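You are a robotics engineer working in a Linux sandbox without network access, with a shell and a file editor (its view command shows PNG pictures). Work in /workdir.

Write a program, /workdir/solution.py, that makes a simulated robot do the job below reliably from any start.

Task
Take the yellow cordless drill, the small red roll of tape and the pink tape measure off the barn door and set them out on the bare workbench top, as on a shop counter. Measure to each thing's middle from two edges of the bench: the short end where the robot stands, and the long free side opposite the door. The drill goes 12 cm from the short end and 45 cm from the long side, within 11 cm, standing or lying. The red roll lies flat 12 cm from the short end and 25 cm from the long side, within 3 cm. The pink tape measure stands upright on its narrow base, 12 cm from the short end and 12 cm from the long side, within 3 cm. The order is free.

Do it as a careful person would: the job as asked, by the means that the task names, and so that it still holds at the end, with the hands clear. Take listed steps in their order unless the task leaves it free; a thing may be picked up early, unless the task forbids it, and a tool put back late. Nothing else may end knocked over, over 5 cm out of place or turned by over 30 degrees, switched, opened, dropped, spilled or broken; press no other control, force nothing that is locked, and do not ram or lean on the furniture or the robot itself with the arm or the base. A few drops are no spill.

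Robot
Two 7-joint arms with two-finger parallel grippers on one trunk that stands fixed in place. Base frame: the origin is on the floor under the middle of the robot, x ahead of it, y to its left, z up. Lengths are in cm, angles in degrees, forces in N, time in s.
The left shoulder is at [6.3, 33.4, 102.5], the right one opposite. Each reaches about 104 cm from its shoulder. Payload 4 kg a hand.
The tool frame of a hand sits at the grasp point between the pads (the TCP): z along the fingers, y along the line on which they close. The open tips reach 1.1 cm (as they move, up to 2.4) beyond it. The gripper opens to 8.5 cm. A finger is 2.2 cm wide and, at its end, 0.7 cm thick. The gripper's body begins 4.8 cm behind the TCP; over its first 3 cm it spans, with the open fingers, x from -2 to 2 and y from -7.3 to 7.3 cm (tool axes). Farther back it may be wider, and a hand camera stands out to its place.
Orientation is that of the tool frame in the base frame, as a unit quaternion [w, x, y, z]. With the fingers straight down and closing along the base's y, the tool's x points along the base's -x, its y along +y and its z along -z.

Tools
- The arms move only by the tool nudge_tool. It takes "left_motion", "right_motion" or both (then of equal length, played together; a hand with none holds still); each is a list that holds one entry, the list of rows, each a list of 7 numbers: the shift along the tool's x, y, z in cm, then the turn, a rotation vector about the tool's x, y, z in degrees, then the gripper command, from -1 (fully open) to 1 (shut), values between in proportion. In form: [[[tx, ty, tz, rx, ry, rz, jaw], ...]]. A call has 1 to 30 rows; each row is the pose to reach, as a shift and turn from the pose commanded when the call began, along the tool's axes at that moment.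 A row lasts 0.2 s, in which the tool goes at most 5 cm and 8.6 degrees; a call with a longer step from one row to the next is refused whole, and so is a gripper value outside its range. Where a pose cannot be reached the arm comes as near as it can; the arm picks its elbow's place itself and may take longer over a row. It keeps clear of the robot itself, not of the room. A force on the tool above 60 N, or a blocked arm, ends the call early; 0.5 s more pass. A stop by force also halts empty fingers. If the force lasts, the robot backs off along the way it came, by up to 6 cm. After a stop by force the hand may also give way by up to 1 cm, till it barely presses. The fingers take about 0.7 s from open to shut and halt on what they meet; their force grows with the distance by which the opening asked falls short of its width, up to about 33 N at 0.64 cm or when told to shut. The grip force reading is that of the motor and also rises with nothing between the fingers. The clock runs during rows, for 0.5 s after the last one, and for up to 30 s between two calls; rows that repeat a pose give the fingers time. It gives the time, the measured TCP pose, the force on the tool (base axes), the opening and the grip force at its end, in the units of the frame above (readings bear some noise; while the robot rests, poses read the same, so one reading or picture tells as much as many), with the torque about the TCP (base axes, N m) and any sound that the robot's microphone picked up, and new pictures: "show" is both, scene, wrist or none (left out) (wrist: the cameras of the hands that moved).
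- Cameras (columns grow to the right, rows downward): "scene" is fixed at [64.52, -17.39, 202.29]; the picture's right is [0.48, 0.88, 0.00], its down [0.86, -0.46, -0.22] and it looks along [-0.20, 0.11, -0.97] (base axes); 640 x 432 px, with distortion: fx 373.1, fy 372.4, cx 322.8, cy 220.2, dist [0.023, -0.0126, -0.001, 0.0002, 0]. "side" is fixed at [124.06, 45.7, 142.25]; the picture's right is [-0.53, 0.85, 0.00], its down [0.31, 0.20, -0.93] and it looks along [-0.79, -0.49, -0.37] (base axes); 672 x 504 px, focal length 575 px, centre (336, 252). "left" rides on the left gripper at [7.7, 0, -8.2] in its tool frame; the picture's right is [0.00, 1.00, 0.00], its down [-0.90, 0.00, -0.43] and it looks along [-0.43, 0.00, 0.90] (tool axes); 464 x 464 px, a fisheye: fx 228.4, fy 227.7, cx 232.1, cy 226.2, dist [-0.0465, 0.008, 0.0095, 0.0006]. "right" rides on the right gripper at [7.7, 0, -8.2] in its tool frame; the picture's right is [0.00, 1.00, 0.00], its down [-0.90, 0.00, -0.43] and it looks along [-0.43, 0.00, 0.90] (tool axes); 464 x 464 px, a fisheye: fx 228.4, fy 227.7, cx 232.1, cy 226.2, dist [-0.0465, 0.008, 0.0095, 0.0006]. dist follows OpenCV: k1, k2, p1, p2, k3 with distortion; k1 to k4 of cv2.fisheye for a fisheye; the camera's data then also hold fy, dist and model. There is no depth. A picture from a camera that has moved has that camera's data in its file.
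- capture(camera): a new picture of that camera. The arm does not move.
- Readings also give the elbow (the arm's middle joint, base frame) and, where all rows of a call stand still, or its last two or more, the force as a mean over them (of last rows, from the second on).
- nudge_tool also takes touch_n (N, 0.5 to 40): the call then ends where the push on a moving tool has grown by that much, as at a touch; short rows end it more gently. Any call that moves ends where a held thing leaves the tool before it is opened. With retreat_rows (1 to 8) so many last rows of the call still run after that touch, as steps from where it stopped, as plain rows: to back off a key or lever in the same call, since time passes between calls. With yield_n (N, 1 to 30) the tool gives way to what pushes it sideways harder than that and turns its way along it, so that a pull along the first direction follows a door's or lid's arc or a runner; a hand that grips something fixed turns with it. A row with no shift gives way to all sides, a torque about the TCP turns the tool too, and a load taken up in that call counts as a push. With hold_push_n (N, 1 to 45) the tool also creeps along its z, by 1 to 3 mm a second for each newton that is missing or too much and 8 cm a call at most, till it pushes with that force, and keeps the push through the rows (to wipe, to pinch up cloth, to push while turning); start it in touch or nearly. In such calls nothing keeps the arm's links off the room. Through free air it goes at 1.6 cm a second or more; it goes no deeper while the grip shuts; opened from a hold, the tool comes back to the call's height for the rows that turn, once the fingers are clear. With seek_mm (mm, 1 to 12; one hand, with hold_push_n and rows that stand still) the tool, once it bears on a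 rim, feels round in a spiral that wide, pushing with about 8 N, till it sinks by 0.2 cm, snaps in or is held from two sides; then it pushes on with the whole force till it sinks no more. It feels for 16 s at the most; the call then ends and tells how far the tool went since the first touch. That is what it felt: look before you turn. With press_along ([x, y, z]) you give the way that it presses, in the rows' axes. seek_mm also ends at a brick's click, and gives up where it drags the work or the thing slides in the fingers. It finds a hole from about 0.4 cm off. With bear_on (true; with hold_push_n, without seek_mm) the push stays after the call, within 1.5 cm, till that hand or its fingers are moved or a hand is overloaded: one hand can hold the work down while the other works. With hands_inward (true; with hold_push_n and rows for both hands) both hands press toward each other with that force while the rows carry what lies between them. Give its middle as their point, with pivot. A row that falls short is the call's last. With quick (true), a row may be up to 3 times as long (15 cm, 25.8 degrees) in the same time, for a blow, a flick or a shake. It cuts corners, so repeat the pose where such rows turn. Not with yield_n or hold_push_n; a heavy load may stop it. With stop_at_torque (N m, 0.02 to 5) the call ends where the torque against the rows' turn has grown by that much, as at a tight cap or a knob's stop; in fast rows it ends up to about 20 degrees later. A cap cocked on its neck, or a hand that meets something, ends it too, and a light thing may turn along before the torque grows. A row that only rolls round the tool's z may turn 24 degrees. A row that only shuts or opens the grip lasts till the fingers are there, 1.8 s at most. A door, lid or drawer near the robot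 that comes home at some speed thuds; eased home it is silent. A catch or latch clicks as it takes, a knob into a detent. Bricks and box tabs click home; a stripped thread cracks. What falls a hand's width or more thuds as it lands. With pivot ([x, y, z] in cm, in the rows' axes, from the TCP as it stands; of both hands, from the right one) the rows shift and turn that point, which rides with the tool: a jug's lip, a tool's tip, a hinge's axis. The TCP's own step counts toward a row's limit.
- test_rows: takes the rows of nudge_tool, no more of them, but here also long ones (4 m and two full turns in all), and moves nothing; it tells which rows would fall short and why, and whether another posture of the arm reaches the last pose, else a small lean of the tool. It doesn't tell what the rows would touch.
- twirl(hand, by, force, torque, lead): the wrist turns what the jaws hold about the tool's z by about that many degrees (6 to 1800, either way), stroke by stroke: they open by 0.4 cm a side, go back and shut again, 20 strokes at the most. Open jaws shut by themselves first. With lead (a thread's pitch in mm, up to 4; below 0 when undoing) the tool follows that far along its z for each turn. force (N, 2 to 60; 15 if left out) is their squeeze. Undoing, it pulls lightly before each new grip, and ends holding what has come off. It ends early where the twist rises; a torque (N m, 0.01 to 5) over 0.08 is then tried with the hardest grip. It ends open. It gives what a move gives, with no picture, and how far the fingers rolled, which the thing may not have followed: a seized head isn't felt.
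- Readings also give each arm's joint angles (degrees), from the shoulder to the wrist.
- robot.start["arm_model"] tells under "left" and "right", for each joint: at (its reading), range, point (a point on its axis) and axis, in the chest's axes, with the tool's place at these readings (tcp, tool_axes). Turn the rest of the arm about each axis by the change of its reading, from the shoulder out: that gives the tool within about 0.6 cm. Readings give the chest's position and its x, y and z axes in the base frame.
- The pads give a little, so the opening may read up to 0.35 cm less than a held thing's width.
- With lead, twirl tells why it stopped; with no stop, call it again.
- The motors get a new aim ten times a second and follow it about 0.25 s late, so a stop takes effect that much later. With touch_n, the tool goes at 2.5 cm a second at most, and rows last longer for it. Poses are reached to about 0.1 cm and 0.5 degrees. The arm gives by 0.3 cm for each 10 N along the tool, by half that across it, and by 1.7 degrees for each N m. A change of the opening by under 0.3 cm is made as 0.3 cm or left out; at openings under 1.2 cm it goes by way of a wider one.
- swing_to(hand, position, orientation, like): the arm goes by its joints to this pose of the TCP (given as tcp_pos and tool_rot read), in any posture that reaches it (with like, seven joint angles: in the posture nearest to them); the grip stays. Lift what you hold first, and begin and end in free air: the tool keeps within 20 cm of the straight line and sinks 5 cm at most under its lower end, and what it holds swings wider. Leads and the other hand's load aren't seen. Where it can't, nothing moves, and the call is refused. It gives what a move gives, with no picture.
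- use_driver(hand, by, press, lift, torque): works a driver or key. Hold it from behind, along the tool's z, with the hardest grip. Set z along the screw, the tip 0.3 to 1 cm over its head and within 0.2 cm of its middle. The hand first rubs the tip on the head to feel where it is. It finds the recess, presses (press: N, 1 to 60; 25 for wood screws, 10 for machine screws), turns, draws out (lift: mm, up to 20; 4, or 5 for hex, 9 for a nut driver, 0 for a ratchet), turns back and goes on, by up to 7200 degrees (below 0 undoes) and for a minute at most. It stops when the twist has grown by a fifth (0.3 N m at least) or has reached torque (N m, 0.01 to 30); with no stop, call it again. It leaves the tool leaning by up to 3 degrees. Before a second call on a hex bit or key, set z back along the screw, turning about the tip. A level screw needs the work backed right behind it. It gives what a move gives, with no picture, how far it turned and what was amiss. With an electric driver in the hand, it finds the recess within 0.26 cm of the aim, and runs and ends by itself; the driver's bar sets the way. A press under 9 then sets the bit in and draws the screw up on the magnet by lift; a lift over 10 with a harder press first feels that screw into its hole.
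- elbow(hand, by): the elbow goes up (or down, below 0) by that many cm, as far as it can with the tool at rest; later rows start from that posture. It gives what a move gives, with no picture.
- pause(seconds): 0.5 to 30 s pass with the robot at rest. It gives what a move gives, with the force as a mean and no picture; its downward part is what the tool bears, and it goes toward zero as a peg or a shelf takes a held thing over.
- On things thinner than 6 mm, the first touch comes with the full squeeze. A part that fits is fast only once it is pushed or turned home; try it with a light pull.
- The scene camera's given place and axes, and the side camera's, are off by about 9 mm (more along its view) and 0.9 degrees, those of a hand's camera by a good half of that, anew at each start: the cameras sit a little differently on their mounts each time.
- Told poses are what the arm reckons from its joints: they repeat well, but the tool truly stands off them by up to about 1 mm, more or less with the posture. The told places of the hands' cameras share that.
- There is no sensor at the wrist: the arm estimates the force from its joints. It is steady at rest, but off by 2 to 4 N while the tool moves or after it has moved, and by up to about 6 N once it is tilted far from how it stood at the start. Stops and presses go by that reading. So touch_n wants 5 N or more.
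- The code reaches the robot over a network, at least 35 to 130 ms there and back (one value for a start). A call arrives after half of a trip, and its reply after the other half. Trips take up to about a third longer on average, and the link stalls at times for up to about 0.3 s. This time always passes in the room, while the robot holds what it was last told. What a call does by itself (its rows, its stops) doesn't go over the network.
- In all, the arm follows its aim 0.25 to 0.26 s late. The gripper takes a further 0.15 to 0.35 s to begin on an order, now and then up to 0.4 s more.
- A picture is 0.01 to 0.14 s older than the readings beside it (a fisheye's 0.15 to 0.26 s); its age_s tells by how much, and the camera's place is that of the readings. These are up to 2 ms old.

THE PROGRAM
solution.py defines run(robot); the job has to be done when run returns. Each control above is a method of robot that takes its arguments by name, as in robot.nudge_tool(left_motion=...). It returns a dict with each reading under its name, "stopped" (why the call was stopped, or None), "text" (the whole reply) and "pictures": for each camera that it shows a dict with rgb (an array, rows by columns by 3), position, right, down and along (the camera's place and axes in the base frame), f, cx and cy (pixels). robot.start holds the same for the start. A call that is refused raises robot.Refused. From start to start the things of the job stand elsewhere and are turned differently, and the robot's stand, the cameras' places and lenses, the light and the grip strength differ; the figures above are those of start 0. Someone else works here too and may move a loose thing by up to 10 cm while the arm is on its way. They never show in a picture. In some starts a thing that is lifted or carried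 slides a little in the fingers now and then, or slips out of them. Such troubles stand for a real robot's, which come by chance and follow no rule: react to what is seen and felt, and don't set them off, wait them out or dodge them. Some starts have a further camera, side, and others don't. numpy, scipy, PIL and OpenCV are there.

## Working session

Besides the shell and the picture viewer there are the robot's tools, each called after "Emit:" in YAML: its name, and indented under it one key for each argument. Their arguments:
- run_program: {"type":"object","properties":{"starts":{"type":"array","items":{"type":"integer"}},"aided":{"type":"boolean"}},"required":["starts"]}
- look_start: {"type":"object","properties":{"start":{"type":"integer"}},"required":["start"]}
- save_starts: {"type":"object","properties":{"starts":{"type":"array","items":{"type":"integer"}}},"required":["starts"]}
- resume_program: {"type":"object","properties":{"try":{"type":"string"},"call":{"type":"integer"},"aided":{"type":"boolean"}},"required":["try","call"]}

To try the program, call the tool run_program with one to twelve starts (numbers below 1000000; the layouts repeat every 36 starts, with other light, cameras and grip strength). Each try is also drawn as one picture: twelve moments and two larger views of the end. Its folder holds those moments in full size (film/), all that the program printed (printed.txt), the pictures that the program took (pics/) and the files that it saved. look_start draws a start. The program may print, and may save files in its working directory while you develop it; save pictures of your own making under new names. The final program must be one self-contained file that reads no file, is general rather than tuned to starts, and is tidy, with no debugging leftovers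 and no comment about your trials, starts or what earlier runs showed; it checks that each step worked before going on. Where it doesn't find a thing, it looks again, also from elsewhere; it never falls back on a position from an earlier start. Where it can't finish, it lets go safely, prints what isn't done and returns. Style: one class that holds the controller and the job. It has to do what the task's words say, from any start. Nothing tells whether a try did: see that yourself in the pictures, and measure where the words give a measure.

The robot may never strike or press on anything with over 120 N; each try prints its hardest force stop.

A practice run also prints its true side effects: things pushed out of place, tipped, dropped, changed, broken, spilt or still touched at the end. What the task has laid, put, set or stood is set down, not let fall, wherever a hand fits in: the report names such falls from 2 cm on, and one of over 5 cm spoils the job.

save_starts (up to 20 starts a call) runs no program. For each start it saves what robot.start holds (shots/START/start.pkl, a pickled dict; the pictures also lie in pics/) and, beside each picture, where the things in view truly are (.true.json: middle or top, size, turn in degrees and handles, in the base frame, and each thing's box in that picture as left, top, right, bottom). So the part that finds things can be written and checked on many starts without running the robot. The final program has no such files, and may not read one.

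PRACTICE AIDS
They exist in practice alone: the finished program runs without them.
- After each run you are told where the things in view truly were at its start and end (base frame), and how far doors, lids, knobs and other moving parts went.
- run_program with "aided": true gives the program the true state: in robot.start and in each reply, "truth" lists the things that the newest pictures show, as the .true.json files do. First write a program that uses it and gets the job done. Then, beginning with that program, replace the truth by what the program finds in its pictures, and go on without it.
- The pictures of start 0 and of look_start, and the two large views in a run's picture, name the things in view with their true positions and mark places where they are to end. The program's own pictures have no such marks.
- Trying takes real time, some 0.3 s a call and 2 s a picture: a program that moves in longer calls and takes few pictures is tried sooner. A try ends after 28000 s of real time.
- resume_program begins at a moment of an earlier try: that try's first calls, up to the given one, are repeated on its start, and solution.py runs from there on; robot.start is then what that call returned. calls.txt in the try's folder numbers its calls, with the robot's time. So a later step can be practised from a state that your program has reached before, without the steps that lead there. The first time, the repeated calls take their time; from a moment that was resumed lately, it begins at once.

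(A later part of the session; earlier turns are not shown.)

Emit:
run_program:
  starts: [24,25,26,27,28,29]

```text
start 24: the program ran to its end; ended at 355 s after 215 calls; force stops 0; side effects: none; picture: runs/014_start24/film.png
truly, at the start (base frame, cm): cordless drill middle [29.8, -29.3, 105.4], turned 114.0 degrees; workbench top top [139.0, 15.6, 86.0], turned 90.0 degrees; insulating tape middle [49.0, -17.9, 91.3], turned -109.0 degrees; tape measure middle [70.4, -24.6, 93.9], turned 90.0 degrees; drill chuck middle [40.0, -24.9, 112.6], turned to -0.0 degrees (shut 0.0, open 360.0); chuck sleeve middle [40.1, -24.8, 112.6], turned to 0.0 degrees (shut 0.0, open 180.0); drill clutch collar middle [36.5, -26.4, 112.6], turned to 0.0 degrees (shut 0.0, open 240.0); 35 mm Forstner bit middle [44.0, -23.1, 112.6], turned 114.0 degrees; drill gear slider middle [29.5, -29.5, 116.2], slid to 0.0 (shut 0.0, open 1.2); drill direction switch middle [30.0, -28.7, 108.9], slid to 0.5 (shut -0.5, open 0.5); drill trigger middle [31.4, -28.6, 106.7], slid to -0.0 (shut 0.0, open 0.9); black battery pack release key middle [34.7, -27.1, 95.3], turned to -0.0 degrees (shut 0.0, open 9.0); black battery pack middle [30.6, -29.0, 93.0], turned 114.0 degrees
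truly, at the end (base frame, cm): cordless drill middle [55.8, 0.1, 101.0], turned 124.0 degrees; workbench top top [139.0, 15.6, 86.0], turned 90.0 degrees; insulating tape middle [55.7, 20.1, 86.9], turned -88.0 degrees; tape measure middle [55.7, 32.9, 89.5], turned 144.0 degrees; drill gear slider middle [55.5, -0.1, 111.8], slid to 0.0 (shut 0.0, open 1.2); drill clutch collar middle [61.8, 4.2, 108.2], turned to 0.0 degrees (shut 0.0, open 240.0); drill direction switch middle [55.9, 0.8, 104.5], slid to 0.5 (shut -0.5, open 0.5); drill chuck middle [64.9, 6.3, 108.2], turned to -0.0 degrees (shut 0.0, open 360.0); chuck sleeve middle [65.1, 6.4, 108.2], turned to 0.0 degrees (shut 0.0, open 180.0); drill trigger middle [57.2, 1.1, 102.3], slid to -0.0 (shut 0.0, open 0.9); 35 mm Forstner bit middle [68.6, 8.8, 108.2], turned 124.0 degrees; black battery pack release key middle [60.2, 3.1, 90.9], turned to -0.0 degrees (shut 0.0, open 9.0); black battery pack middle [56.5, 0.6, 88.6], turned 124.0 degrees
truly, parts that move: drill chuck turns from 0 (shut) to 360 (open) degrees: -0 at the start, -0 to -0 on the way, -0 at the end; chuck sleeve turns from 0 (shut) to 180 (open) degrees: 0 at the start, 0 to 0 on the way, 0 at the end; drill clutch collar turns from 0 (shut) to 240 (open) degrees: 0 at the start, 0 to 0 on the way, 0 at the end; drill gear slider slides from 0 (shut) to 12 (open) mm: 0 at the start, 0 to 0 on the way, 0 at the end; drill direction switch slides from -5 (shut) to 5 (open) mm: 5 at the start, 5 to 5 on the way, 5 at the end; drill trigger slides from 0 (shut) to 9 (open) mm: -0 at the start, -0 to -0 on the way, -0 at the end; black battery pack release key turns from 0 (shut) to 9 (open) degrees: -0 at the start, -0 to -0 on the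 way, -0 at the end
All three things are in place.

start 25: the simulator could not run this start; take another

start 26: the program ran to its end; ended at 544 s after 346 calls; force stops 0; side effects: none; picture: runs/014_start26/film.png
truly, at the start (base frame, cm): cordless drill middle [34.8, -39.1, 105.4], turned 112.0 degrees; insulating tape middle [68.2, -33.6, 91.3], turned 74.0 degrees; tape measure middle [80.0, -34.4, 93.9], turned 90.0 degrees; drill clutch collar middle [41.5, -36.4, 112.6], turned to 0.0 degrees (shut 0.0, open 240.0); drill chuck middle [45.1, -35.0, 112.6], turned to -0.0 degrees (shut 0.0, open 360.0); chuck sleeve middle [45.2, -34.9, 112.6], turned to 0.0 degrees (shut 0.0, open 180.0); drill gear slider middle [34.4, -39.2, 116.2], slid to 0.0 (shut 0.0, open 1.2); 35 mm Forstner bit middle [49.2, -33.3, 112.6], turned 112.0 degrees; drill direction switch middle [35.0, -38.5, 108.9], slid to 0.5 (shut -0.5, open 0.5); drill trigger middle [36.4, -38.5, 106.7], slid to -0.0 (shut 0.0, open 0.9); black battery pack release key middle [39.8, -37.1, 95.3], turned to -0.0 degrees (shut 0.0, open 9.0); black battery pack middle [35.5, -38.8, 93.0], turned 112.0 degrees
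truly, at the end (base frame, cm): cordless drill middle [60.1, -10.3, 101.0], turned 113.0 degrees; workbench top top [144.0, 5.6, 86.0], turned 90.0 degrees; insulating tape middle [60.6, 9.8, 86.9], turned 113.0 degrees; tape measure middle [60.7, 22.8, 89.5], turned 136.0 degrees; drill gear slider middle [59.8, -10.4, 111.8], slid to 0.0 (shut 0.0, open 1.2); drill direction switch middle [60.4, -9.6, 104.5], slid to 0.5 (shut -0.5, open 0.5); drill clutch collar middle [66.8, -7.4, 108.2], turned to 0.0 degrees (shut 0.0, open 240.0); drill chuck middle [70.4, -5.9, 108.2], turned to -0.0 degrees (shut 0.0, open 360.0); chuck sleeve middle [70.5, -5.9, 108.2], turned to 0.0 degrees (shut 0.0, open 180.0); drill trigger middle [61.7, -9.6, 102.3], slid to -0.0 (shut 0.0, open 0.9); 35 mm Forstner bit middle [74.4, -4.2, 108.2], turned 113.0 degrees; black battery pack release key middle [65.1, -8.2, 90.9], turned to -0.0 degrees (shut 0.0, open 9.0); black battery pack middle [60.9, -10.0, 88.6], turned 113.0 degrees
truly, parts that move: drill clutch collar turns from 0 (shut) to 240 (open) degrees: 0 at the start, 0 to 0 on the way, 0 at the end; drill chuck turns from 0 (shut) to 360 (open) degrees: -0 at the start, -0 to -0 on the way, -0 at the end; chuck sleeve turns from 0 (shut) to 180 (open) degrees: 0 at the start, 0 to 0 on the way, 0 at the end; drill gear slider slides from 0 (shut) to 12 (open) mm: 0 at the start, 0 to 0 on the way, 0 at the end; drill direction switch slides from -5 (shut) to 5 (open) mm: 5 at the start, 5 to 5 on the way, 5 at the end; drill trigger slides from 0 (shut) to 9 (open) mm: -0 at the start, -0 to -0 on the way, -0 at the end; black battery pack release key turns from 0 (shut) to 9 (open) degrees: -0 at the start, -0 to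 -0 on the way, -0 at the end
All three things are in place.

start 27: the program ran to its end; ended at 287 s after 167 calls; force stops 0; side effects: none; picture: runs/014_start27/film.png
truly, at the start (base frame, cm): cordless drill middle [39.7, -34.1, 105.4], turned 112.0 degrees; insulating tape middle [69.0, -30.0, 91.3], turned -42.0 degrees; tape measure middle [81.0, -28.7, 93.9], turned 90.0 degrees; drill gear slider middle [39.4, -34.3, 116.2], slid to 0.0 (shut 0.0, open 1.2); drill clutch collar middle [46.5, -31.4, 112.6], turned to 0.0 degrees (shut 0.0, open 240.0); drill direction switch middle [40.0, -33.5, 108.9], slid to 0.5 (shut -0.5, open 0.5); drill chuck middle [50.0, -30.0, 112.6], turned to -0.0 degrees (shut 0.0, open 360.0); chuck sleeve middle [50.2, -29.9, 112.6], turned to 0.0 degrees (shut 0.0, open 180.0); drill trigger middle [41.4, -33.5, 106.7], slid to -0.0 (shut 0.0, open 0.9); 35 mm Forstner bit middle [54.2, -28.3, 112.6], turned 112.0 degrees; black battery pack release key middle [44.7, -32.1, 95.3], turned to -0.0 degrees (shut 0.0, open 9.0); black battery pack middle [40.5, -33.8, 93.0], turned 112.0 degrees
truly, at the end (base frame, cm): cordless drill middle [65.7, -5.4, 101.0], turned 115.0 degrees; workbench top top [149.0, 10.5, 86.0], turned 90.0 degrees; insulating tape middle [65.6, 15.1, 86.9], turned -6.0 degrees; tape measure middle [65.8, 28.0, 89.5], turned 137.0 degrees; drill gear slider middle [65.4, -5.6, 111.8], slid to 0.0 (shut 0.0, open 1.2); drill direction switch middle [65.9, -4.8, 104.5], slid to 0.5 (shut -0.5, open 0.5); drill clutch collar middle [72.3, -2.4, 108.2], turned to 0.0 degrees (shut 0.0, open 240.0); drill trigger middle [67.3, -4.7, 102.3], slid to -0.0 (shut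 0.0, open 0.9); drill chuck middle [75.8, -0.8, 108.2], turned to 0.0 degrees (shut 0.0, open 360.0); chuck sleeve middle [75.9, -0.7, 108.2], turned to 0.0 degrees (shut 0.0, open 180.0); 35 mm Forstner bit middle [79.8, 1.1, 108.2], turned 115.0 degrees; black battery pack release key middle [70.6, -3.2, 90.9], turned to -0.0 degrees (shut 0.0, open 9.0); black battery pack middle [66.4, -5.1, 88.6], turned 115.0 degrees
truly, parts that move: drill gear slider slides from 0 (shut) to 12 (open) mm: 0 at the start, 0 to 0 on the way, 0 at the end; drill clutch collar turns from 0 (shut) to 240 (open) degrees: 0 at the start, 0 to 0 on the way, 0 at the end; drill direction switch slides from -5 (shut) to 5 (open) mm: 5 at the start, 5 to 5 on the way, 5 at the end; drill chuck turns from 0 (shut) to 360 (open) degrees: -0 at the start, -0 to -0 on the way, 0 at the end; chuck sleeve turns from 0 (shut) to 180 (open) degrees: 0 at the start, 0 to 0 on the way, 0 at the end; drill trigger slides from 0 (shut) to 9 (open) mm: -0 at the start, -0 to -0 on the way, -0 at the end; black battery pack release key turns from 0 (shut) to 9 (open) degrees: -0 at the start, -0 to -0 on the way, -0 at the end
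All three things are in place.

start 28: the program ran to its end; ended at 327 s after 189 calls; force stops 0; side effects: none; picture: runs/014_start28/film.png
truly, at the start (base frame, cm): cordless drill middle [34.8, -34.1, 105.4], turned 112.0 degrees; workbench top top [144.0, 10.6, 86.0], turned 90.0 degrees; insulating tape middle [58.5, -28.6, 91.3], turned -109.0 degrees; tape measure middle [97.1, -30.2, 93.9], turned 90.0 degrees; drill clutch collar middle [41.5, -31.4, 112.6], turned to 0.0 degrees (shut 0.0, open 240.0); drill chuck middle [45.0, -30.0, 112.6], turned to -0.0 degrees (shut 0.0, open 360.0); chuck sleeve middle [45.2, -29.9, 112.6], turned to 0.0 degrees (shut 0.0, open 180.0); drill gear slider middle [34.4, -34.2, 116.2], slid to 0.0 (shut 0.0, open 1.2); drill direction switch middle [35.0, -33.5, 108.9], slid to 0.5 (shut -0.5, open 0.5); drill trigger middle [36.4, -33.5, 106.7], slid to -0.0 (shut 0.0, open 0.9); 35 mm Forstner bit middle [49.2, -28.3, 112.6], turned 112.0 degrees; black battery pack release key middle [39.8, -32.1, 95.3], turned to -0.0 degrees (shut 0.0, open 9.0); black battery pack middle [35.5, -33.8, 93.0], turned 112.0 degrees
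truly, at the end (base frame, cm): cordless drill middle [60.4, -5.1, 101.0], turned 116.0 degrees; workbench top top [144.0, 10.6, 86.0], turned 90.0 degrees; insulating tape middle [60.8, 14.9, 86.9], turned -61.0 degrees; tape measure middle [60.8, 27.8, 89.5], turned 138.0 degrees; drill gear slider middle [60.1, -5.3, 111.8], slid to 0.0 (shut 0.0, open 1.2); drill direction switch middle [60.6, -4.5, 104.5], slid to 0.5 (shut -0.5, open 0.5); drill clutch collar middle [67.0, -1.9, 108.2], turned to 0.0 degrees (shut 0.0, open 240.0); drill chuck middle [70.4, -0.2, 108.2], turned to 0.0 degrees (shut 0.0, open 360.0); chuck sleeve middle [70.5, -0.1, 108.2], turned to 0.0 degrees (shut 0.0, open 180.0); drill trigger middle [62.0, -4.3, 102.3], slid to -0.0 (shut 0.0, open 0.9); 35 mm Forstner bit middle [74.4, 1.8, 108.2], turned 116.0 degrees; black battery pack release key middle [65.3, -2.7, 90.9], turned to -0.0 degrees (shut 0.0, open 9.0); black battery pack middle [61.2, -4.7, 88.6], turned 116.0 degrees
truly, parts that move: drill clutch collar turns from 0 (shut) to 240 (open) degrees: 0 at the start, 0 to 0 on the way, 0 at the end; drill chuck turns from 0 (shut) to 360 (open) degrees: -0 at the start, -0 to -0 on the way, 0 at the end; chuck sleeve turns from 0 (shut) to 180 (open) degrees: 0 at the start, 0 to 0 on the way, 0 at the end; drill gear slider slides from 0 (shut) to 12 (open) mm: 0 at the start, 0 to 0 on the way, 0 at the end; drill direction switch slides from -5 (shut) to 5 (open) mm: 5 at the start, 5 to 5 on the way, 5 at the end; drill trigger slides from 0 (shut) to 9 (open) mm: -0 at the start, -0 to -0 on the way, -0 at the end; black battery pack release key turns from 0 (shut) to 9 (open) degrees: -0 at the start, -0 to -0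 on the way, -0 at the end; hanger wheel turns from 0 (shut) to 360 (open) degrees: 0 at the start, 0 to 0 on the way, 0 at the end
All three things are in place.

start 29: the program ran to its end; ended at 300 s after 173 calls; force stops 0; side effects: none; picture: runs/014_start29/film.png
truly, at the start (base frame, cm): cordless drill middle [39.7, -29.1, 105.4], turned 112.0 degrees; insulating tape middle [56.5, -21.0, 91.3], turned -133.0 degrees; tape measure middle [96.7, -24.8, 93.9], turned 90.0 degrees; drill clutch collar middle [46.5, -26.4, 112.6], turned to 0.0 degrees (shut 0.0, open 240.0); drill gear slider middle [39.4, -29.3, 116.2], slid to 0.0 (shut 0.0, open 1.2); drill chuck middle [50.0, -25.0, 112.6], turned to -0.0 degrees (shut 0.0, open 360.0); chuck sleeve middle [50.2, -24.9, 112.6], turned to 0.0 degrees (shut 0.0, open 180.0); drill direction switch middle [40.0, -28.5, 108.9], slid to 0.5 (shut -0.5, open 0.5); drill trigger middle [41.4, -28.5, 106.7], slid to -0.0 (shut 0.0, open 0.9); 35 mm Forstner bit middle [54.2, -23.3, 112.6], turned 112.0 degrees; black battery pack release key middle [44.7, -27.1, 95.3], turned to -0.0 degrees (shut 0.0, open 9.0); black battery pack middle [40.5, -28.8, 93.0], turned 112.0 degrees
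truly, at the end (base frame, cm): cordless drill middle [65.8, -0.1, 101.0], turned 118.0 degrees; workbench top top [149.0, 15.5, 86.0], turned 90.0 degrees; insulating tape middle [65.7, 19.9, 86.9], turned -104.0 degrees; tape measure middle [65.8, 32.8, 89.5], turned 139.0 degrees; drill gear slider middle [65.5, -0.3, 111.8], slid to 0.0 (shut 0.0, open 1.2); drill direction switch middle [65.9, 0.5, 104.5], slid to 0.5 (shut -0.5, open 0.5); drill clutch collar middle [72.2, 3.3, 108.2], turned to 0.0 degrees (shut 0.0, open 240.0); drill trigger middle [67.3, 0.7, 102.3], slid to -0.0 (shut 0.0, open 0.9); drill chuck middle [75.5, 5.2, 108.2], turned to 0.0 degrees (shut 0.0, open 360.0); chuck sleeve middle [75.7, 5.2, 108.2], turned to 0.0 degrees (shut 0.0, open 180.0); 35 mm Forstner bit middle [79.5, 7.3, 108.2], turned 118.0 degrees; black battery pack release key middle [70.5, 2.4, 90.9], turned to -0.0 degrees (shut 0.0, open 9.0); black battery pack middle [66.5, 0.3, 88.6], turned 118.0 degrees
truly, parts that move: drill clutch collar turns from 0 (shut) to 240 (open) degrees: 0 at the start, 0 to 0 on the way, 0 at the end; drill gear slider slides from 0 (shut) to 12 (open) mm: 0 at the start, 0 to 0 on the way, 0 at the end; drill chuck turns from 0 (shut) to 360 (open) degrees: -0 at the start, -0 to -0 on the way, 0 at the end; chuck sleeve turns from 0 (shut) to 180 (open) degrees: 0 at the start, 0 to 0 on the way, 0 at the end; drill direction switch slides from -5 (shut) to 5 (open) mm: 5 at the start, 5 to 5 on the way, 5 at the end; drill trigger slides from 0 (shut) to 9 (open) mm: -0 at the start, -0 to -0 on the way, -0 at the end; black battery pack release key turns from 0 (shut) to 9 (open) degrees: -0 at the start, -0 to -0 on the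 way, -0 at the end
All three things are in place.
```

View /workdir/runs/014_start26/film.png

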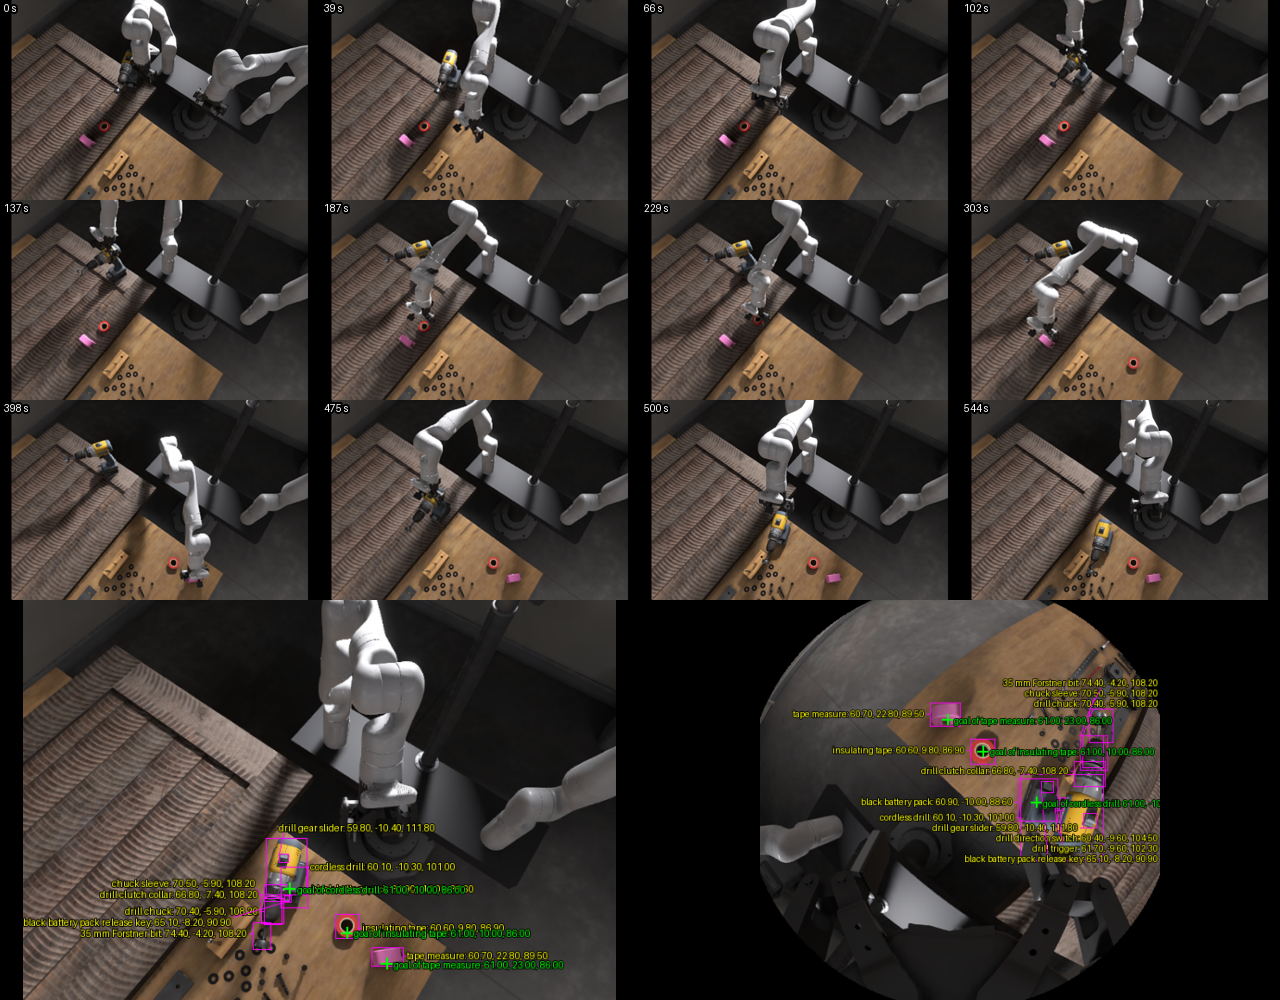

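```bash
cd /workdir && ls runs/014_start26 && cat runs/014_start26/printed.txt | head; cut -c1-170 runs/014_start26/calls.txt | sed -n 1,12p; wc -l runs/014_start26/calls.txt
```

```text
calls.txt
film
film.png
pics
printed.txt
solution.py
All three things are in place.
1 4.2 s nudge_tool
2 6.0 s nudge_tool
3 14.2 s swing_to
4 14.3 s capture
5 17.5 s swing_to
6 18.6 s pause
7 18.7 s capture
8 26.2 s swing_to
9 27.3 s pause
10 27.4 s capture
11 32.7 s swing_to
12 33.8 s pause
346 runs/014_start26/calls.txt
```

Emit:
run_program:
  starts: [30,31,32,33,34,35]

```text
start 30: the program ran to its end; ended at 482 s after 286 calls; force stops 0; side effects: none; picture: runs/015_start30/film.png
truly, at the start (base frame, cm): cordless drill middle [4.0, -52.2, 105.4], turned 67.0 degrees; workbench top top [112.8, -98.0, 86.0], turned 45.0 degrees; insulating tape middle [28.3, -63.1, 91.3], turned 23.0 degrees; tape measure middle [52.2, -90.9, 93.9], turned 45.0 degrees; drill clutch collar middle [10.7, -55.1, 112.6], turned to 0.0 degrees (shut 0.0, open 240.0); drill chuck middle [14.2, -56.6, 112.6], turned to -0.0 degrees (shut 0.0, open 360.0); chuck sleeve middle [14.3, -56.6, 112.6], turned to 0.0 degrees (shut 0.0, open 180.0); drill gear slider middle [3.6, -52.1, 116.2], slid to 0.0 (shut 0.0, open 1.2); 35 mm Forstner bit middle [18.3, -58.3, 112.6], turned 67.0 degrees; drill direction switch middle [4.6, -51.9, 108.9], slid to 0.5 (shut -0.5, open 0.5); drill trigger middle [5.6, -52.9, 106.7], slid to -0.0 (shut 0.0, open 0.9); black battery pack release key middle [8.9, -54.3, 95.3], turned to -0.0 degrees (shut 0.0, open 9.0); black battery pack middle [4.7, -52.6, 93.0], turned 67.0 degrees
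truly, at the end (base frame, cm): cordless drill middle [42.3, -49.8, 101.0], turned 66.0 degrees; workbench top top [112.8, -98.0, 86.0], turned 45.0 degrees; insulating tape middle [56.7, -36.2, 86.9], turned 72.0 degrees; tape measure middle [66.0, -27.2, 89.5], turned 96.0 degrees; drill gear slider middle [42.0, -49.7, 111.8], slid to 0.0 (shut 0.0, open 1.2); drill direction switch middle [43.0, -49.6, 104.5], slid to 0.5 (shut -0.5, open 0.5); drill clutch collar middle [49.0, -52.8, 108.2], turned to 0.0 degrees (shut 0.0, open 240.0); drill trigger middle [43.9, -50.6, 102.3], slid to -0.0 (shut 0.0, open 0.9); drill chuck middle [52.5, -54.4, 108.2], turned to 0.0 degrees (shut 0.0, open 360.0); chuck sleeve middle [52.6, -54.5, 108.2], turned to 0.0 degrees (shut 0.0, open 180.0); 35 mm Forstner bit middle [56.5, -56.3, 108.2], turned 66.0 degrees; black battery pack release key middle [47.3, -52.1, 90.9], turned to -0.0 degrees (shut 0.0, open 9.0); black battery pack middle [43.1, -50.2, 88.6], turned 66.0 degrees
truly, parts that move: drill clutch collar turns from 0 (shut) to 240 (open) degrees: 0 at the start, 0 to 0 on the way, 0 at the end; drill chuck turns from 0 (shut) to 360 (open) degrees: -0 at the start, -0 to -0 on the way, 0 at the end; chuck sleeve turns from 0 (shut) to 180 (open) degrees: 0 at the start, 0 to 0 on the way, 0 at the end; drill gear slider slides from 0 (shut) to 12 (open) mm: 0 at the start, 0 to 0 on the way, 0 at the end; drill direction switch slides from -5 (shut) to 5 (open) mm: 5 at the start, 5 to 5 on the way, 5 at the end; drill trigger slides from 0 (shut) to 9 (open) mm: -0 at the start, -0 to -0 on the way, -0 at the end; black battery pack release key turns from 0 (shut) to 9 (open) degrees: -0 at the start,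 -0 to -0 on the way, -0 at the end; hanger wheel turns from 0 (shut) to 360 (open) degrees: 0 at the start, 0 to 0 on the way, 0 at the end
All three things are in place.

start 31: the simulator could not run this start; take another

start 32: the program ran to its end; ended at 430 s after 267 calls; force stops 0; side effects: none; picture: runs/015_start32/film.png
truly, at the start (base frame, cm): cordless drill middle [34.8, -34.1, 105.4], turned 112.0 degrees; insulating tape middle [78.3, -26.0, 91.3], turned -164.0 degrees; tape measure middle [96.3, -25.8, 93.9], turned 90.0 degrees; drill gear slider middle [34.4, -34.2, 116.2], slid to 0.0 (shut 0.0, open 1.2); drill clutch collar middle [41.5, -31.4, 112.6], turned to 0.0 degrees (shut 0.0, open 240.0); drill chuck middle [45.0, -30.0, 112.6], turned to -0.0 degrees (shut 0.0, open 360.0); chuck sleeve middle [45.2, -29.9, 112.6], turned to 0.0 degrees (shut 0.0, open 180.0); drill direction switch middle [35.0, -33.5, 108.9], slid to 0.5 (shut -0.5, open 0.5); drill trigger middle [36.4, -33.5, 106.7], slid to -0.0 (shut 0.0, open 0.9); 35 mm Forstner bit middle [49.2, -28.3, 112.6], turned 112.0 degrees; black battery pack release key middle [39.8, -32.1, 95.3], turned to -0.0 degrees (shut 0.0, open 9.0); black battery pack middle [35.5, -33.8, 93.0], turned 112.0 degrees
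truly, at the end (base frame, cm): cordless drill middle [60.5, -5.3, 101.0], turned 117.0 degrees; workbench top top [144.0, 10.6, 86.0], turned 90.0 degrees; insulating tape middle [60.8, 14.7, 86.9], turned -118.0 degrees; tape measure middle [60.8, 27.6, 89.5], turned 138.0 degrees; drill gear slider middle [60.2, -5.4, 111.8], slid to 0.0 (shut 0.0, open 1.2); drill direction switch middle [60.7, -4.6, 104.5], slid to 0.5 (shut -0.5, open 0.5); drill clutch collar middle [67.0, -1.9, 108.2], turned to 0.0 degrees (shut 0.0, open 240.0); drill chuck middle [70.4, -0.2, 108.2], turned to 0.0 degrees (shut 0.0, open 360.0); chuck sleeve middle [70.5, -0.1, 108.2], turned to 0.0 degrees (shut 0.0, open 180.0); drill trigger middle [62.0, -4.5, 102.3], slid to -0.0 (shut 0.0, open 0.9); 35 mm Forstner bit middle [74.4, 1.8, 108.2], turned 117.0 degrees; black battery pack release key middle [65.3, -2.8, 90.9], turned to -0.0 degrees (shut 0.0, open 9.0); black battery pack middle [61.2, -4.9, 88.6], turned 117.0 degrees
truly, parts that move: drill gear slider slides from 0 (shut) to 12 (open) mm: 0 at the start, 0 to 0 on the way, 0 at the end; drill clutch collar turns from 0 (shut) to 240 (open) degrees: 0 at the start, 0 to 0 on the way, 0 at the end; drill chuck turns from 0 (shut) to 360 (open) degrees: -0 at the start, -0 to -0 on the way, 0 at the end; chuck sleeve turns from 0 (shut) to 180 (open) degrees: 0 at the start, 0 to 0 on the way, 0 at the end; drill direction switch slides from -5 (shut) to 5 (open) mm: 5 at the start, 5 to 5 on the way, 5 at the end; drill trigger slides from 0 (shut) to 9 (open) mm: -0 at the start, -0 to -0 on the way, -0 at the end; black battery pack release key turns from 0 (shut) to 9 (open) degrees: -0 at the start, -0 to -0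 on the way, -0 at the end; hanger wheel turns from 0 (shut) to 360 (open) degrees: 0 at the start, 0 to 0 on the way, 0 at the end
All three things are in place.

start 33: the program ran to its end; ended at 382 s after 226 calls; force stops 0; side effects: none; picture: runs/015_start33/film.png
truly, at the start (base frame, cm): cordless drill middle [29.7, -39.1, 105.4], turned 111.0 degrees; insulating tape middle [58.9, -31.6, 91.3], turned -107.0 degrees; tape measure middle [74.1, -33.7, 93.9], turned 90.0 degrees; drill chuck middle [40.1, -35.2, 112.6], turned to -0.0 degrees (shut 0.0, open 360.0); chuck sleeve middle [40.2, -35.1, 112.6], turned to -0.0 degrees (shut 0.0, open 180.0); drill clutch collar middle [36.5, -36.5, 112.6], turned to 0.0 degrees (shut 0.0, open 240.0); 35 mm Forstner bit middle [44.2, -33.6, 112.6], turned 111.0 degrees; drill gear slider middle [29.4, -39.3, 116.2], slid to 0.0 (shut 0.0, open 1.2); drill direction switch middle [30.0, -38.5, 108.9], slid to 0.5 (shut -0.5, open 0.5); drill trigger middle [31.3, -38.5, 106.7], slid to -0.0 (shut 0.0, open 0.9); black battery pack release key middle [34.8, -37.2, 95.3], turned to -0.0 degrees (shut 0.0, open 9.0); black battery pack middle [30.5, -38.8, 93.0], turned 111.0 degrees; hex bolt middle [71.2, 6.8, 88.8], turned 107.0 degrees; hex nut middle [71.8, 1.2, 86.4], turned 90.0 degrees; flat washer middle [72.8, -3.6, 86.1], turned 101.0 degrees; flat washer middle [71.2, -7.9, 86.1], turned 90.0 degrees
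truly, at the end (base frame, cm): cordless drill middle [54.9, -10.6, 101.0], turned 115.0 degrees; workbench top top [139.0, 5.6, 86.0], turned 90.0 degrees; insulating tape middle [55.7, 10.1, 86.9], turned -66.0 degrees; tape measure middle [55.7, 22.8, 89.5], turned 139.0 degrees; drill gear slider middle [54.6, -10.7, 111.8], slid to 0.0 (shut 0.0, open 1.2); drill clutch collar middle [61.6, -7.5, 108.2], turned to 0.0 degrees (shut 0.0, open 240.0); drill direction switch middle [55.1, -9.9, 104.5], slid to 0.5 (shut -0.5, open 0.5); drill chuck middle [65.0, -5.9, 108.2], turned to -0.0 degrees (shut 0.0, open 360.0); chuck sleeve middle [65.2, -5.9, 108.2], turned to 0.0 degrees (shut 0.0, open 180.0); drill trigger middle [56.5, -9.8, 102.3], slid to -0.0 (shut 0.0, open 0.9); 35 mm Forstner bit middle [69.1, -4.1, 108.2], turned 115.0 degrees; black battery pack release key middle [59.8, -8.3, 90.9], turned to -0.0 degrees (shut 0.0, open 9.0); black battery pack middle [55.7, -10.2, 88.6], turned 115.0 degrees
truly, parts that move: drill chuck turns from 0 (shut) to 360 (open) degrees: -0 at the start, -0 to -0 on the way, -0 at the end; chuck sleeve turns from 0 (shut) to 180 (open) degrees: -0 at the start, -0 to -0 on the way, 0 at the end; drill clutch collar turns from 0 (shut) to 240 (open) degrees: 0 at the start, 0 to 0 on the way, 0 at the end; drill gear slider slides from 0 (shut) to 12 (open) mm: 0 at the start, 0 to 0 on the way, 0 at the end; drill direction switch slides from -5 (shut) to 5 (open) mm: 5 at the start, 5 to 5 on the way, 5 at the end; drill trigger slides from 0 (shut) to 9 (open) mm: -0 at the start, -0 to -0 on the way, -0 at the end; black battery pack release key turns from 0 (shut) to 9 (open) degrees: -0 at the start, -0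 to -0 on the way, -0 at the end
All three things are in place.

start 34: the program ran to its end; ended at 369 s after 221 calls; force stops 0; side effects: none; picture: runs/015_start34/film.png
truly, at the start (base frame, cm): cordless drill middle [29.8, -29.1, 105.4], turned 112.0 degrees; insulating tape middle [62.7, -22.7, 91.3], turned -134.0 degrees; tape measure middle [87.0, -23.8, 93.9], turned 90.0 degrees; drill chuck middle [40.1, -25.0, 112.6], turned to -0.0 degrees (shut 0.0, open 360.0); chuck sleeve middle [40.2, -24.9, 112.6], turned to 0.0 degrees (shut 0.0, open 180.0); drill clutch collar middle [36.5, -26.4, 112.6], turned to 0.0 degrees (shut 0.0, open 240.0); 35 mm Forstner bit middle [44.2, -23.3, 112.6], turned 112.0 degrees; drill gear slider middle [29.4, -29.2, 116.2], slid to 0.0 (shut 0.0, open 1.2); drill direction switch middle [30.0, -28.5, 108.9], slid to 0.5 (shut -0.5, open 0.5); drill trigger middle [31.4, -28.5, 106.7], slid to -0.0 (shut 0.0, open 0.9); black battery pack release key middle [34.8, -27.1, 95.3], turned to -0.0 degrees (shut 0.0, open 9.0); black battery pack middle [30.5, -28.8, 93.0], turned 112.0 degrees
truly, at the end (base frame, cm): cordless drill middle [54.8, -0.7, 101.0], turned 124.0 degrees; workbench top top [139.0, 15.6, 86.0], turned 90.0 degrees; insulating tape middle [55.7, 19.9, 86.9], turned -140.0 degrees; tape measure middle [55.7, 32.8, 89.5], turned 143.0 degrees; drill gear slider middle [54.5, -0.9, 111.8], slid to 0.0 (shut 0.0, open 1.2); drill clutch collar middle [60.8, 3.3, 108.2], turned to 0.0 degrees (shut 0.0, open 240.0); drill direction switch middle [54.9, 0.0, 104.5], slid to 0.5 (shut -0.5, open 0.5); drill chuck middle [64.0, 5.4, 108.2], turned to 0.0 degrees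 (shut 0.0, open 360.0); chuck sleeve middle [64.1, 5.5, 108.2], turned to 0.0 degrees (shut 0.0, open 180.0); drill trigger middle [56.2, 0.3, 102.3], slid to -0.0 (shut 0.0, open 0.9); 35 mm Forstner bit middle [67.7, 7.9, 108.2], turned 124.0 degrees; black battery pack release key middle [59.2, 2.3, 90.9], turned to -0.0 degrees (shut 0.0, open 9.0); black battery pack middle [55.5, -0.2, 88.6], turned 124.0 degrees
truly, parts that move: drill chuck turns from 0 (shut) to 360 (open) degrees: -0 at the start, -0 to -0 on the way, 0 at the end; chuck sleeve turns from 0 (shut) to 180 (open) degrees: 0 at the start, 0 to 0 on the way, 0 at the end; drill clutch collar turns from 0 (shut) to 240 (open) degrees: 0 at the start, 0 to 0 on the way, 0 at the end; drill gear slider slides from 0 (shut) to 12 (open) mm: 0 at the start, 0 to 0 on the way, 0 at the end; drill direction switch slides from -5 (shut) to 5 (open) mm: 5 at the start, 5 to 5 on the way, 5 at the end; drill trigger slides from 0 (shut) to 9 (open) mm: -0 at the start, -0 to -0 on the way, -0 at the end; black battery pack release key turns from 0 (shut) to 9 (open) degrees: -0 at the start, -0 to -0 on the way, -0 at the end
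All three things are in place.

start 35: the program ran to its end; ended at 370 s after 213 calls; force stops 0; side effects: none; picture: runs/015_start35/film.png
truly, at the start (base frame, cm): cordless drill middle [39.8, -34.1, 105.4], turned 112.0 degrees; insulating tape middle [64.8, -24.1, 91.3], turned -32.0 degrees; tape measure middle [84.2, -27.4, 93.9], turned 90.0 degrees; drill clutch collar middle [46.5, -31.4, 112.6], turned to 0.0 degrees (shut 0.0, open 240.0); drill chuck middle [50.0, -29.9, 112.6], turned to -0.0 degrees (shut 0.0, open 360.0); chuck sleeve middle [50.2, -29.9, 112.6], turned to 0.0 degrees (shut 0.0, open 180.0); drill gear slider middle [39.4, -34.2, 116.2], slid to 0.0 (shut 0.0, open 1.2); drill direction switch middle [40.0, -33.5, 108.9], slid to 0.5 (shut -0.5, open 0.5); drill trigger middle [41.4, -33.5, 106.7], slid to -0.0 (shut 0.0, open 0.9); 35 mm Forstner bit middle [54.2, -28.3, 112.6], turned 112.0 degrees; black battery pack release key middle [44.8, -32.1, 95.3], turned to -0.0 degrees (shut 0.0, open 9.0); black battery pack middle [40.5, -33.8, 93.0], turned 112.0 degrees
truly, at the end (base frame, cm): cordless drill middle [65.3, -5.0, 101.0], turned 116.0 degrees; workbench top top [149.0, 10.6, 86.0], turned 90.0 degrees; insulating tape middle [65.0, 14.7, 86.9], turned -5.0 degrees; tape measure middle [65.7, 28.3, 89.5], turned 137.0 degrees; drill gear slider middle [65.0, -5.2, 111.8], slid to 0.0 (shut 0.0, open 1.2); drill direction switch middle [65.5, -4.4, 104.5], slid to 0.5 (shut -0.5, open 0.5); drill clutch collar middle [71.8, -1.9, 108.2], turned to 0.0 degrees (shut 0.0, open 240.0); drill trigger middle [66.8, -4.3, 102.3], slid to -0.0 (shut 0.0, open 0.9); drill chuck middle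 [75.3, -0.2, 108.2], turned to -0.0 degrees (shut 0.0, open 360.0); chuck sleeve middle [75.4, -0.2, 108.2], turned to 0.0 degrees (shut 0.0, open 180.0); 35 mm Forstner bit middle [79.3, 1.7, 108.2], turned 116.0 degrees; black battery pack release key middle [70.1, -2.7, 90.9], turned to -0.0 degrees (shut 0.0, open 9.0); black battery pack middle [66.0, -4.7, 88.6], turned 116.0 degrees
truly, parts that move: drill clutch collar turns from 0 (shut) to 240 (open) degrees: 0 at the start, 0 to 0 on the way, 0 at the end; drill chuck turns from 0 (shut) to 360 (open) degrees: -0 at the start, -0 to -0 on the way, -0 at the end; chuck sleeve turns from 0 (shut) to 180 (open) degrees: 0 at the start, 0 to 0 on the way, 0 at the end; drill gear slider slides from 0 (shut) to 12 (open) mm: 0 at the start, 0 to 0 on the way, 0 at the end; drill direction switch slides from -5 (shut) to 5 (open) mm: 5 at the start, 5 to 5 on the way, 5 at the end; drill trigger slides from 0 (shut) to 9 (open) mm: -0 at the start, -0 to -0 on the way, -0 at the end; black battery pack release key turns from 0 (shut) to 9 (open) degrees: -0 at the start, -0 to -0 on the way, -0 at the end
All three things are in place.
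```

```bash
cd /workdir && python3 - <<'E'
import numpy as np
R={24:((139,15.6),0,(55.8,0.1,101.0),(55.7,20.1,86.9),(55.7,32.9,89.5)),
26:((144,5.6),0,(60.1,-10.3,101),(60.6,9.8,86.9),(60.7,22.8,89.5)),
27:((149,10.5),0,(65.7,-5.4,101),(65.6,15.1,86.9),(65.8,28.0,89.5)),
28:((144,10.6),0,(60.4,-5.1,101),(60.8,14.9,86.9),(60.8,27.8,89.5)),
29:((149,15.5),0,(65.8,-0.1,101),(65.7,19.9,86.9),(65.8,32.8,89.5)),
30:((112.8,-98),-45,(42.3,-49.8,101),(56.7,-36.2,86.9),(66.0,-27.2,89.5)),
32:((144,10.6),0,(60.5,-5.3,101),(60.8,14.7,86.9),(60.8,27.6,89.5)),
33:((139,5.6),0,(54.9,-10.6,101),(55.7,10.1,86.9),(55.7,22.8,89.5)),
34:((139,15.6),0,(54.8,-0.7,101),(55.7,19.9,86.9),(55.7,32.8,89.5)),
35:((149,10.6),0,(65.3,-5.0,101),(65.0,14.7,86.9),(65.7,28.3,89.5))}
for k,(c,y,d,r,t) in R.items():
    a=np.radians(y);u=np.array([np.cos(a),np.sin(a)]);v=np.array([u[1],-u[0]])
    co=np.array(c)-95*u-29.5*v
    print(k,[round(float(np.linalg.norm(np.array(p[:2])-(co+g[0]*u+g[1]*v))),1) for p,g in ((d,(12,45)),(r,(12,25)),(t,(12,12)))])
E
for d in runs/014_* runs/015_*; do echo $d $(ls $d/pics 2>/dev/null | grep -c png) $(ls $d/pics 2>/dev/null | grep -c scene.png); done; ls runs/014_start26/pics | head -8; cat runs/014_start26/pics/$(ls runs/014_start26/pics | grep json | sed -n 20p)
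```

```text
24 [0.2, 0.3, 0.4]
26 [1.0, 0.5, 0.4]
27 [0.5, 0.4, 0.2]
28 [0.6, 0.3, 0.4]
29 [0.2, 0.3, 0.3]
30 [1.0, 0.6, 0.6]
32 [0.6, 0.4, 0.5]
33 [1.3, 0.3, 0.4]
34 [1.4, 0.4, 0.4]
35 [0.7, 1.1, 0.4]
runs/014_start24 73 10
runs/014_start26 108 15
runs/014_start27 55 7
runs/014_start28 63 8
runs/014_start29 58 8
runs/015_start30 85 12
runs/015_start32 87 12
runs/015_start33 74 9
runs/015_start34 73 9
runs/015_start35 69 9
000_left.json
000_left.png
000_right.json
000_right.png
000_scene.json
000_scene.png
000_side.json
000_side.png
{"position": [38.44, -37.65, 129.78], "right": [0.3727, -0.9279, 0.0025], "down": [-0.9207, -0.3694, 0.1256], "along": [-0.1157, -0.0492, -0.992], "f": 228.4, "cx": 232.1, "cy": 226.2, "fy": 227.7, "dist": [-0.0465, 0.008, 0.0095, 0.0006], "model": "fisheye", "age_s": 0.227}
```

```bash
cd /workdir && cat > tmp/sheet.py <<'E'
import sys,glob,os
from PIL import Image,ImageDraw
d=sys.argv[1]; a=int(sys.argv[2]); b=int(sys.argv[3])
fs=[f for f in sorted(glob.glob(d+'/pics/*.png')) if not os.path.basename(f).startswith('000')][a:b]
W=200;n=9
S=Image.new('RGB',(W*n,W*((len(fs)+n-1)//n)))
for i,f in enumerate(fs):
    im=Image.open(f).convert('RGB'); im.thumbnail((W,W))
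    ImageDraw.Draw(im).text((2,2),os.path.basename(f)[:-4],fill=(0,255,0))
    S.paste(im,(W*(i%n),W*(i//n)))
S.save('tmp/sheet.png')
E
python3 tmp/sheet.py runs/014_start26 9 72
```

```text
(no output)
```

View /workdir/tmp/sheet.png

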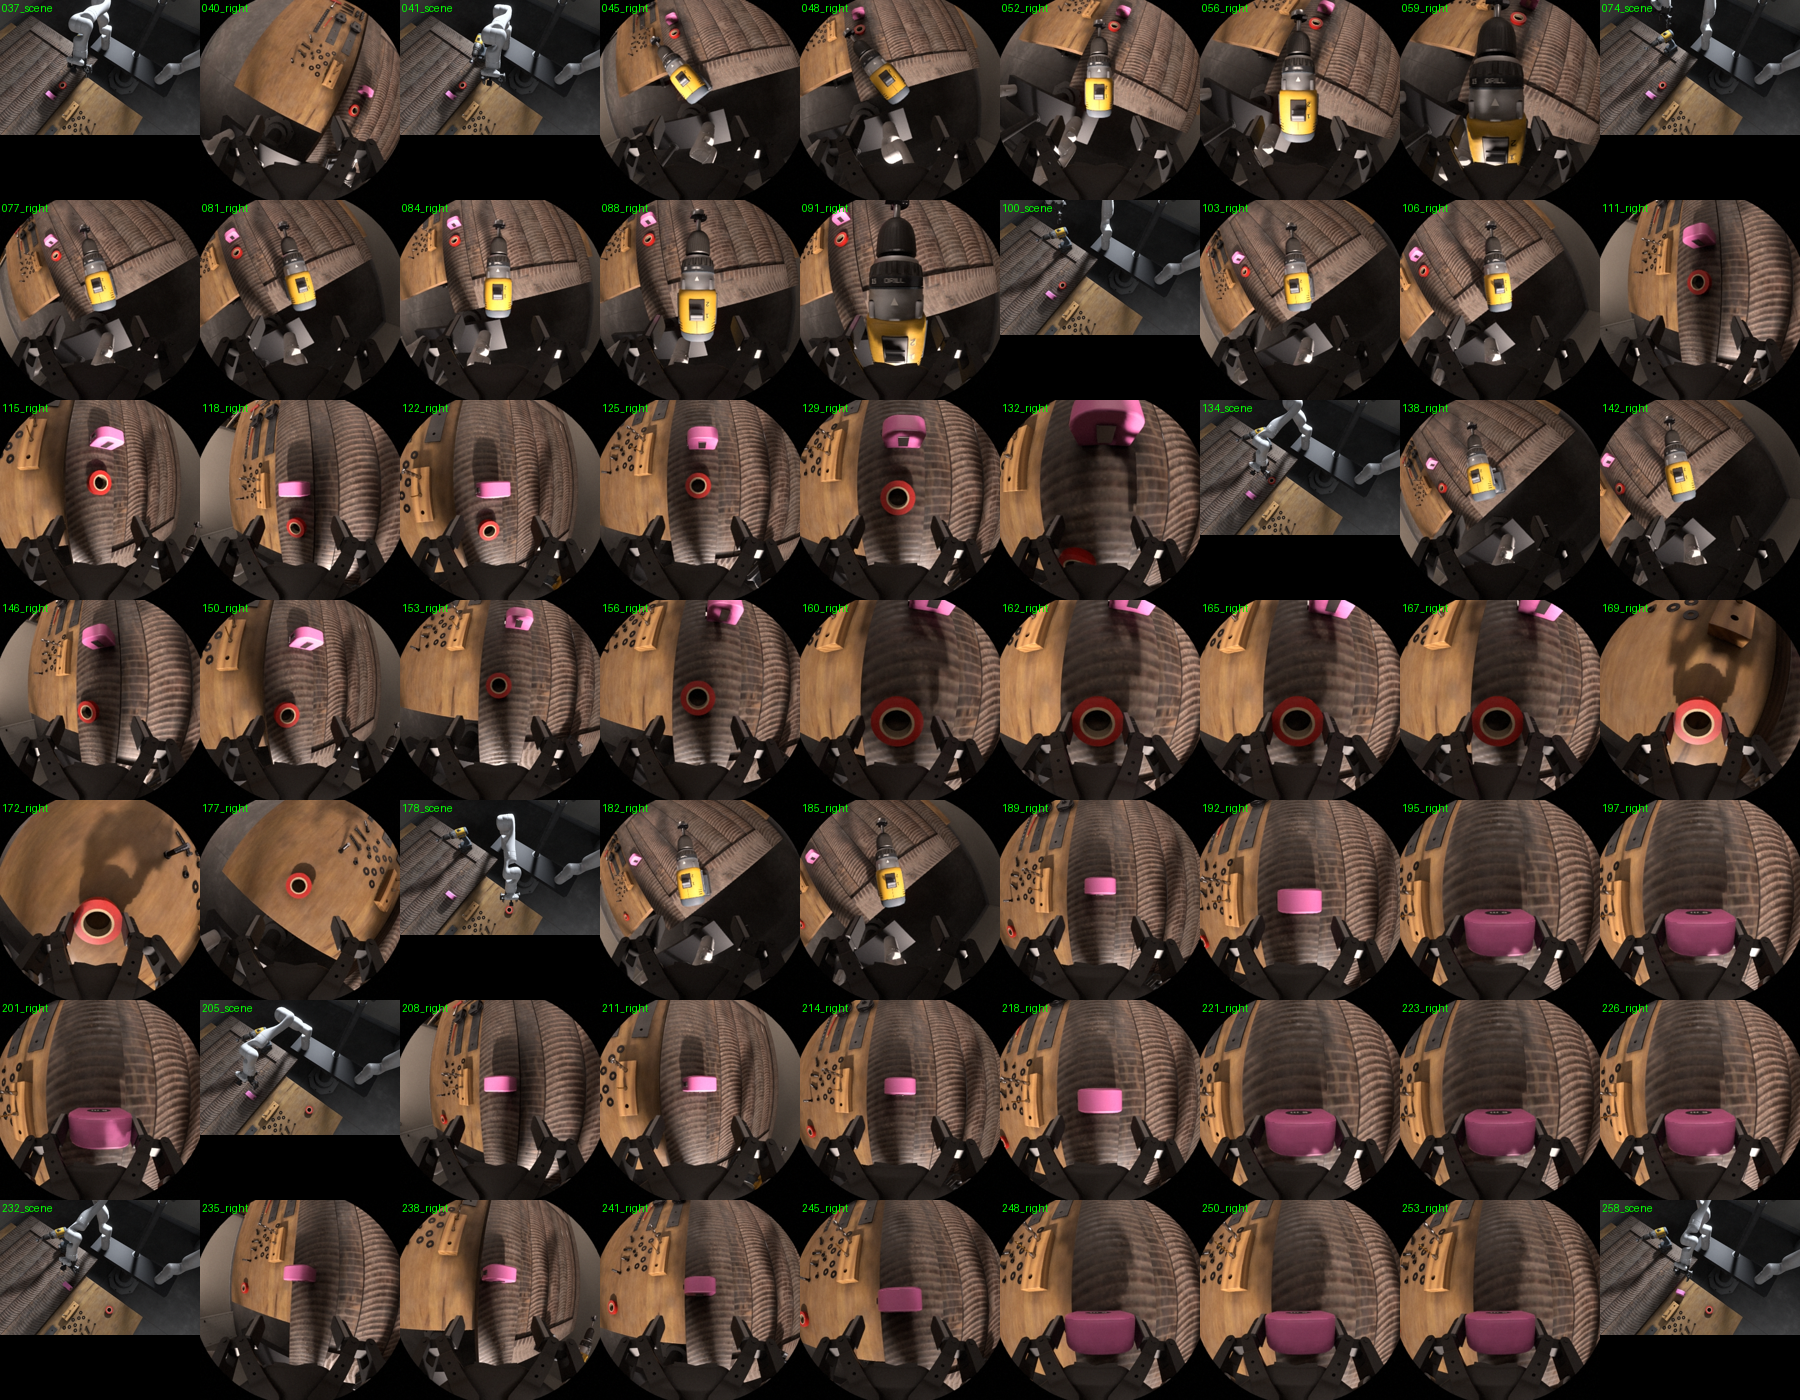

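```bash
cd /workdir && python3 tmp/sheet.py runs/015_start30 10 82 && cp tmp/sheet.png tmp/s30.png && python3 tmp/sheet.py runs/015_start32 10 82 && cp tmp/sheet.png tmp/s32.png
```

```text
(no output)
```

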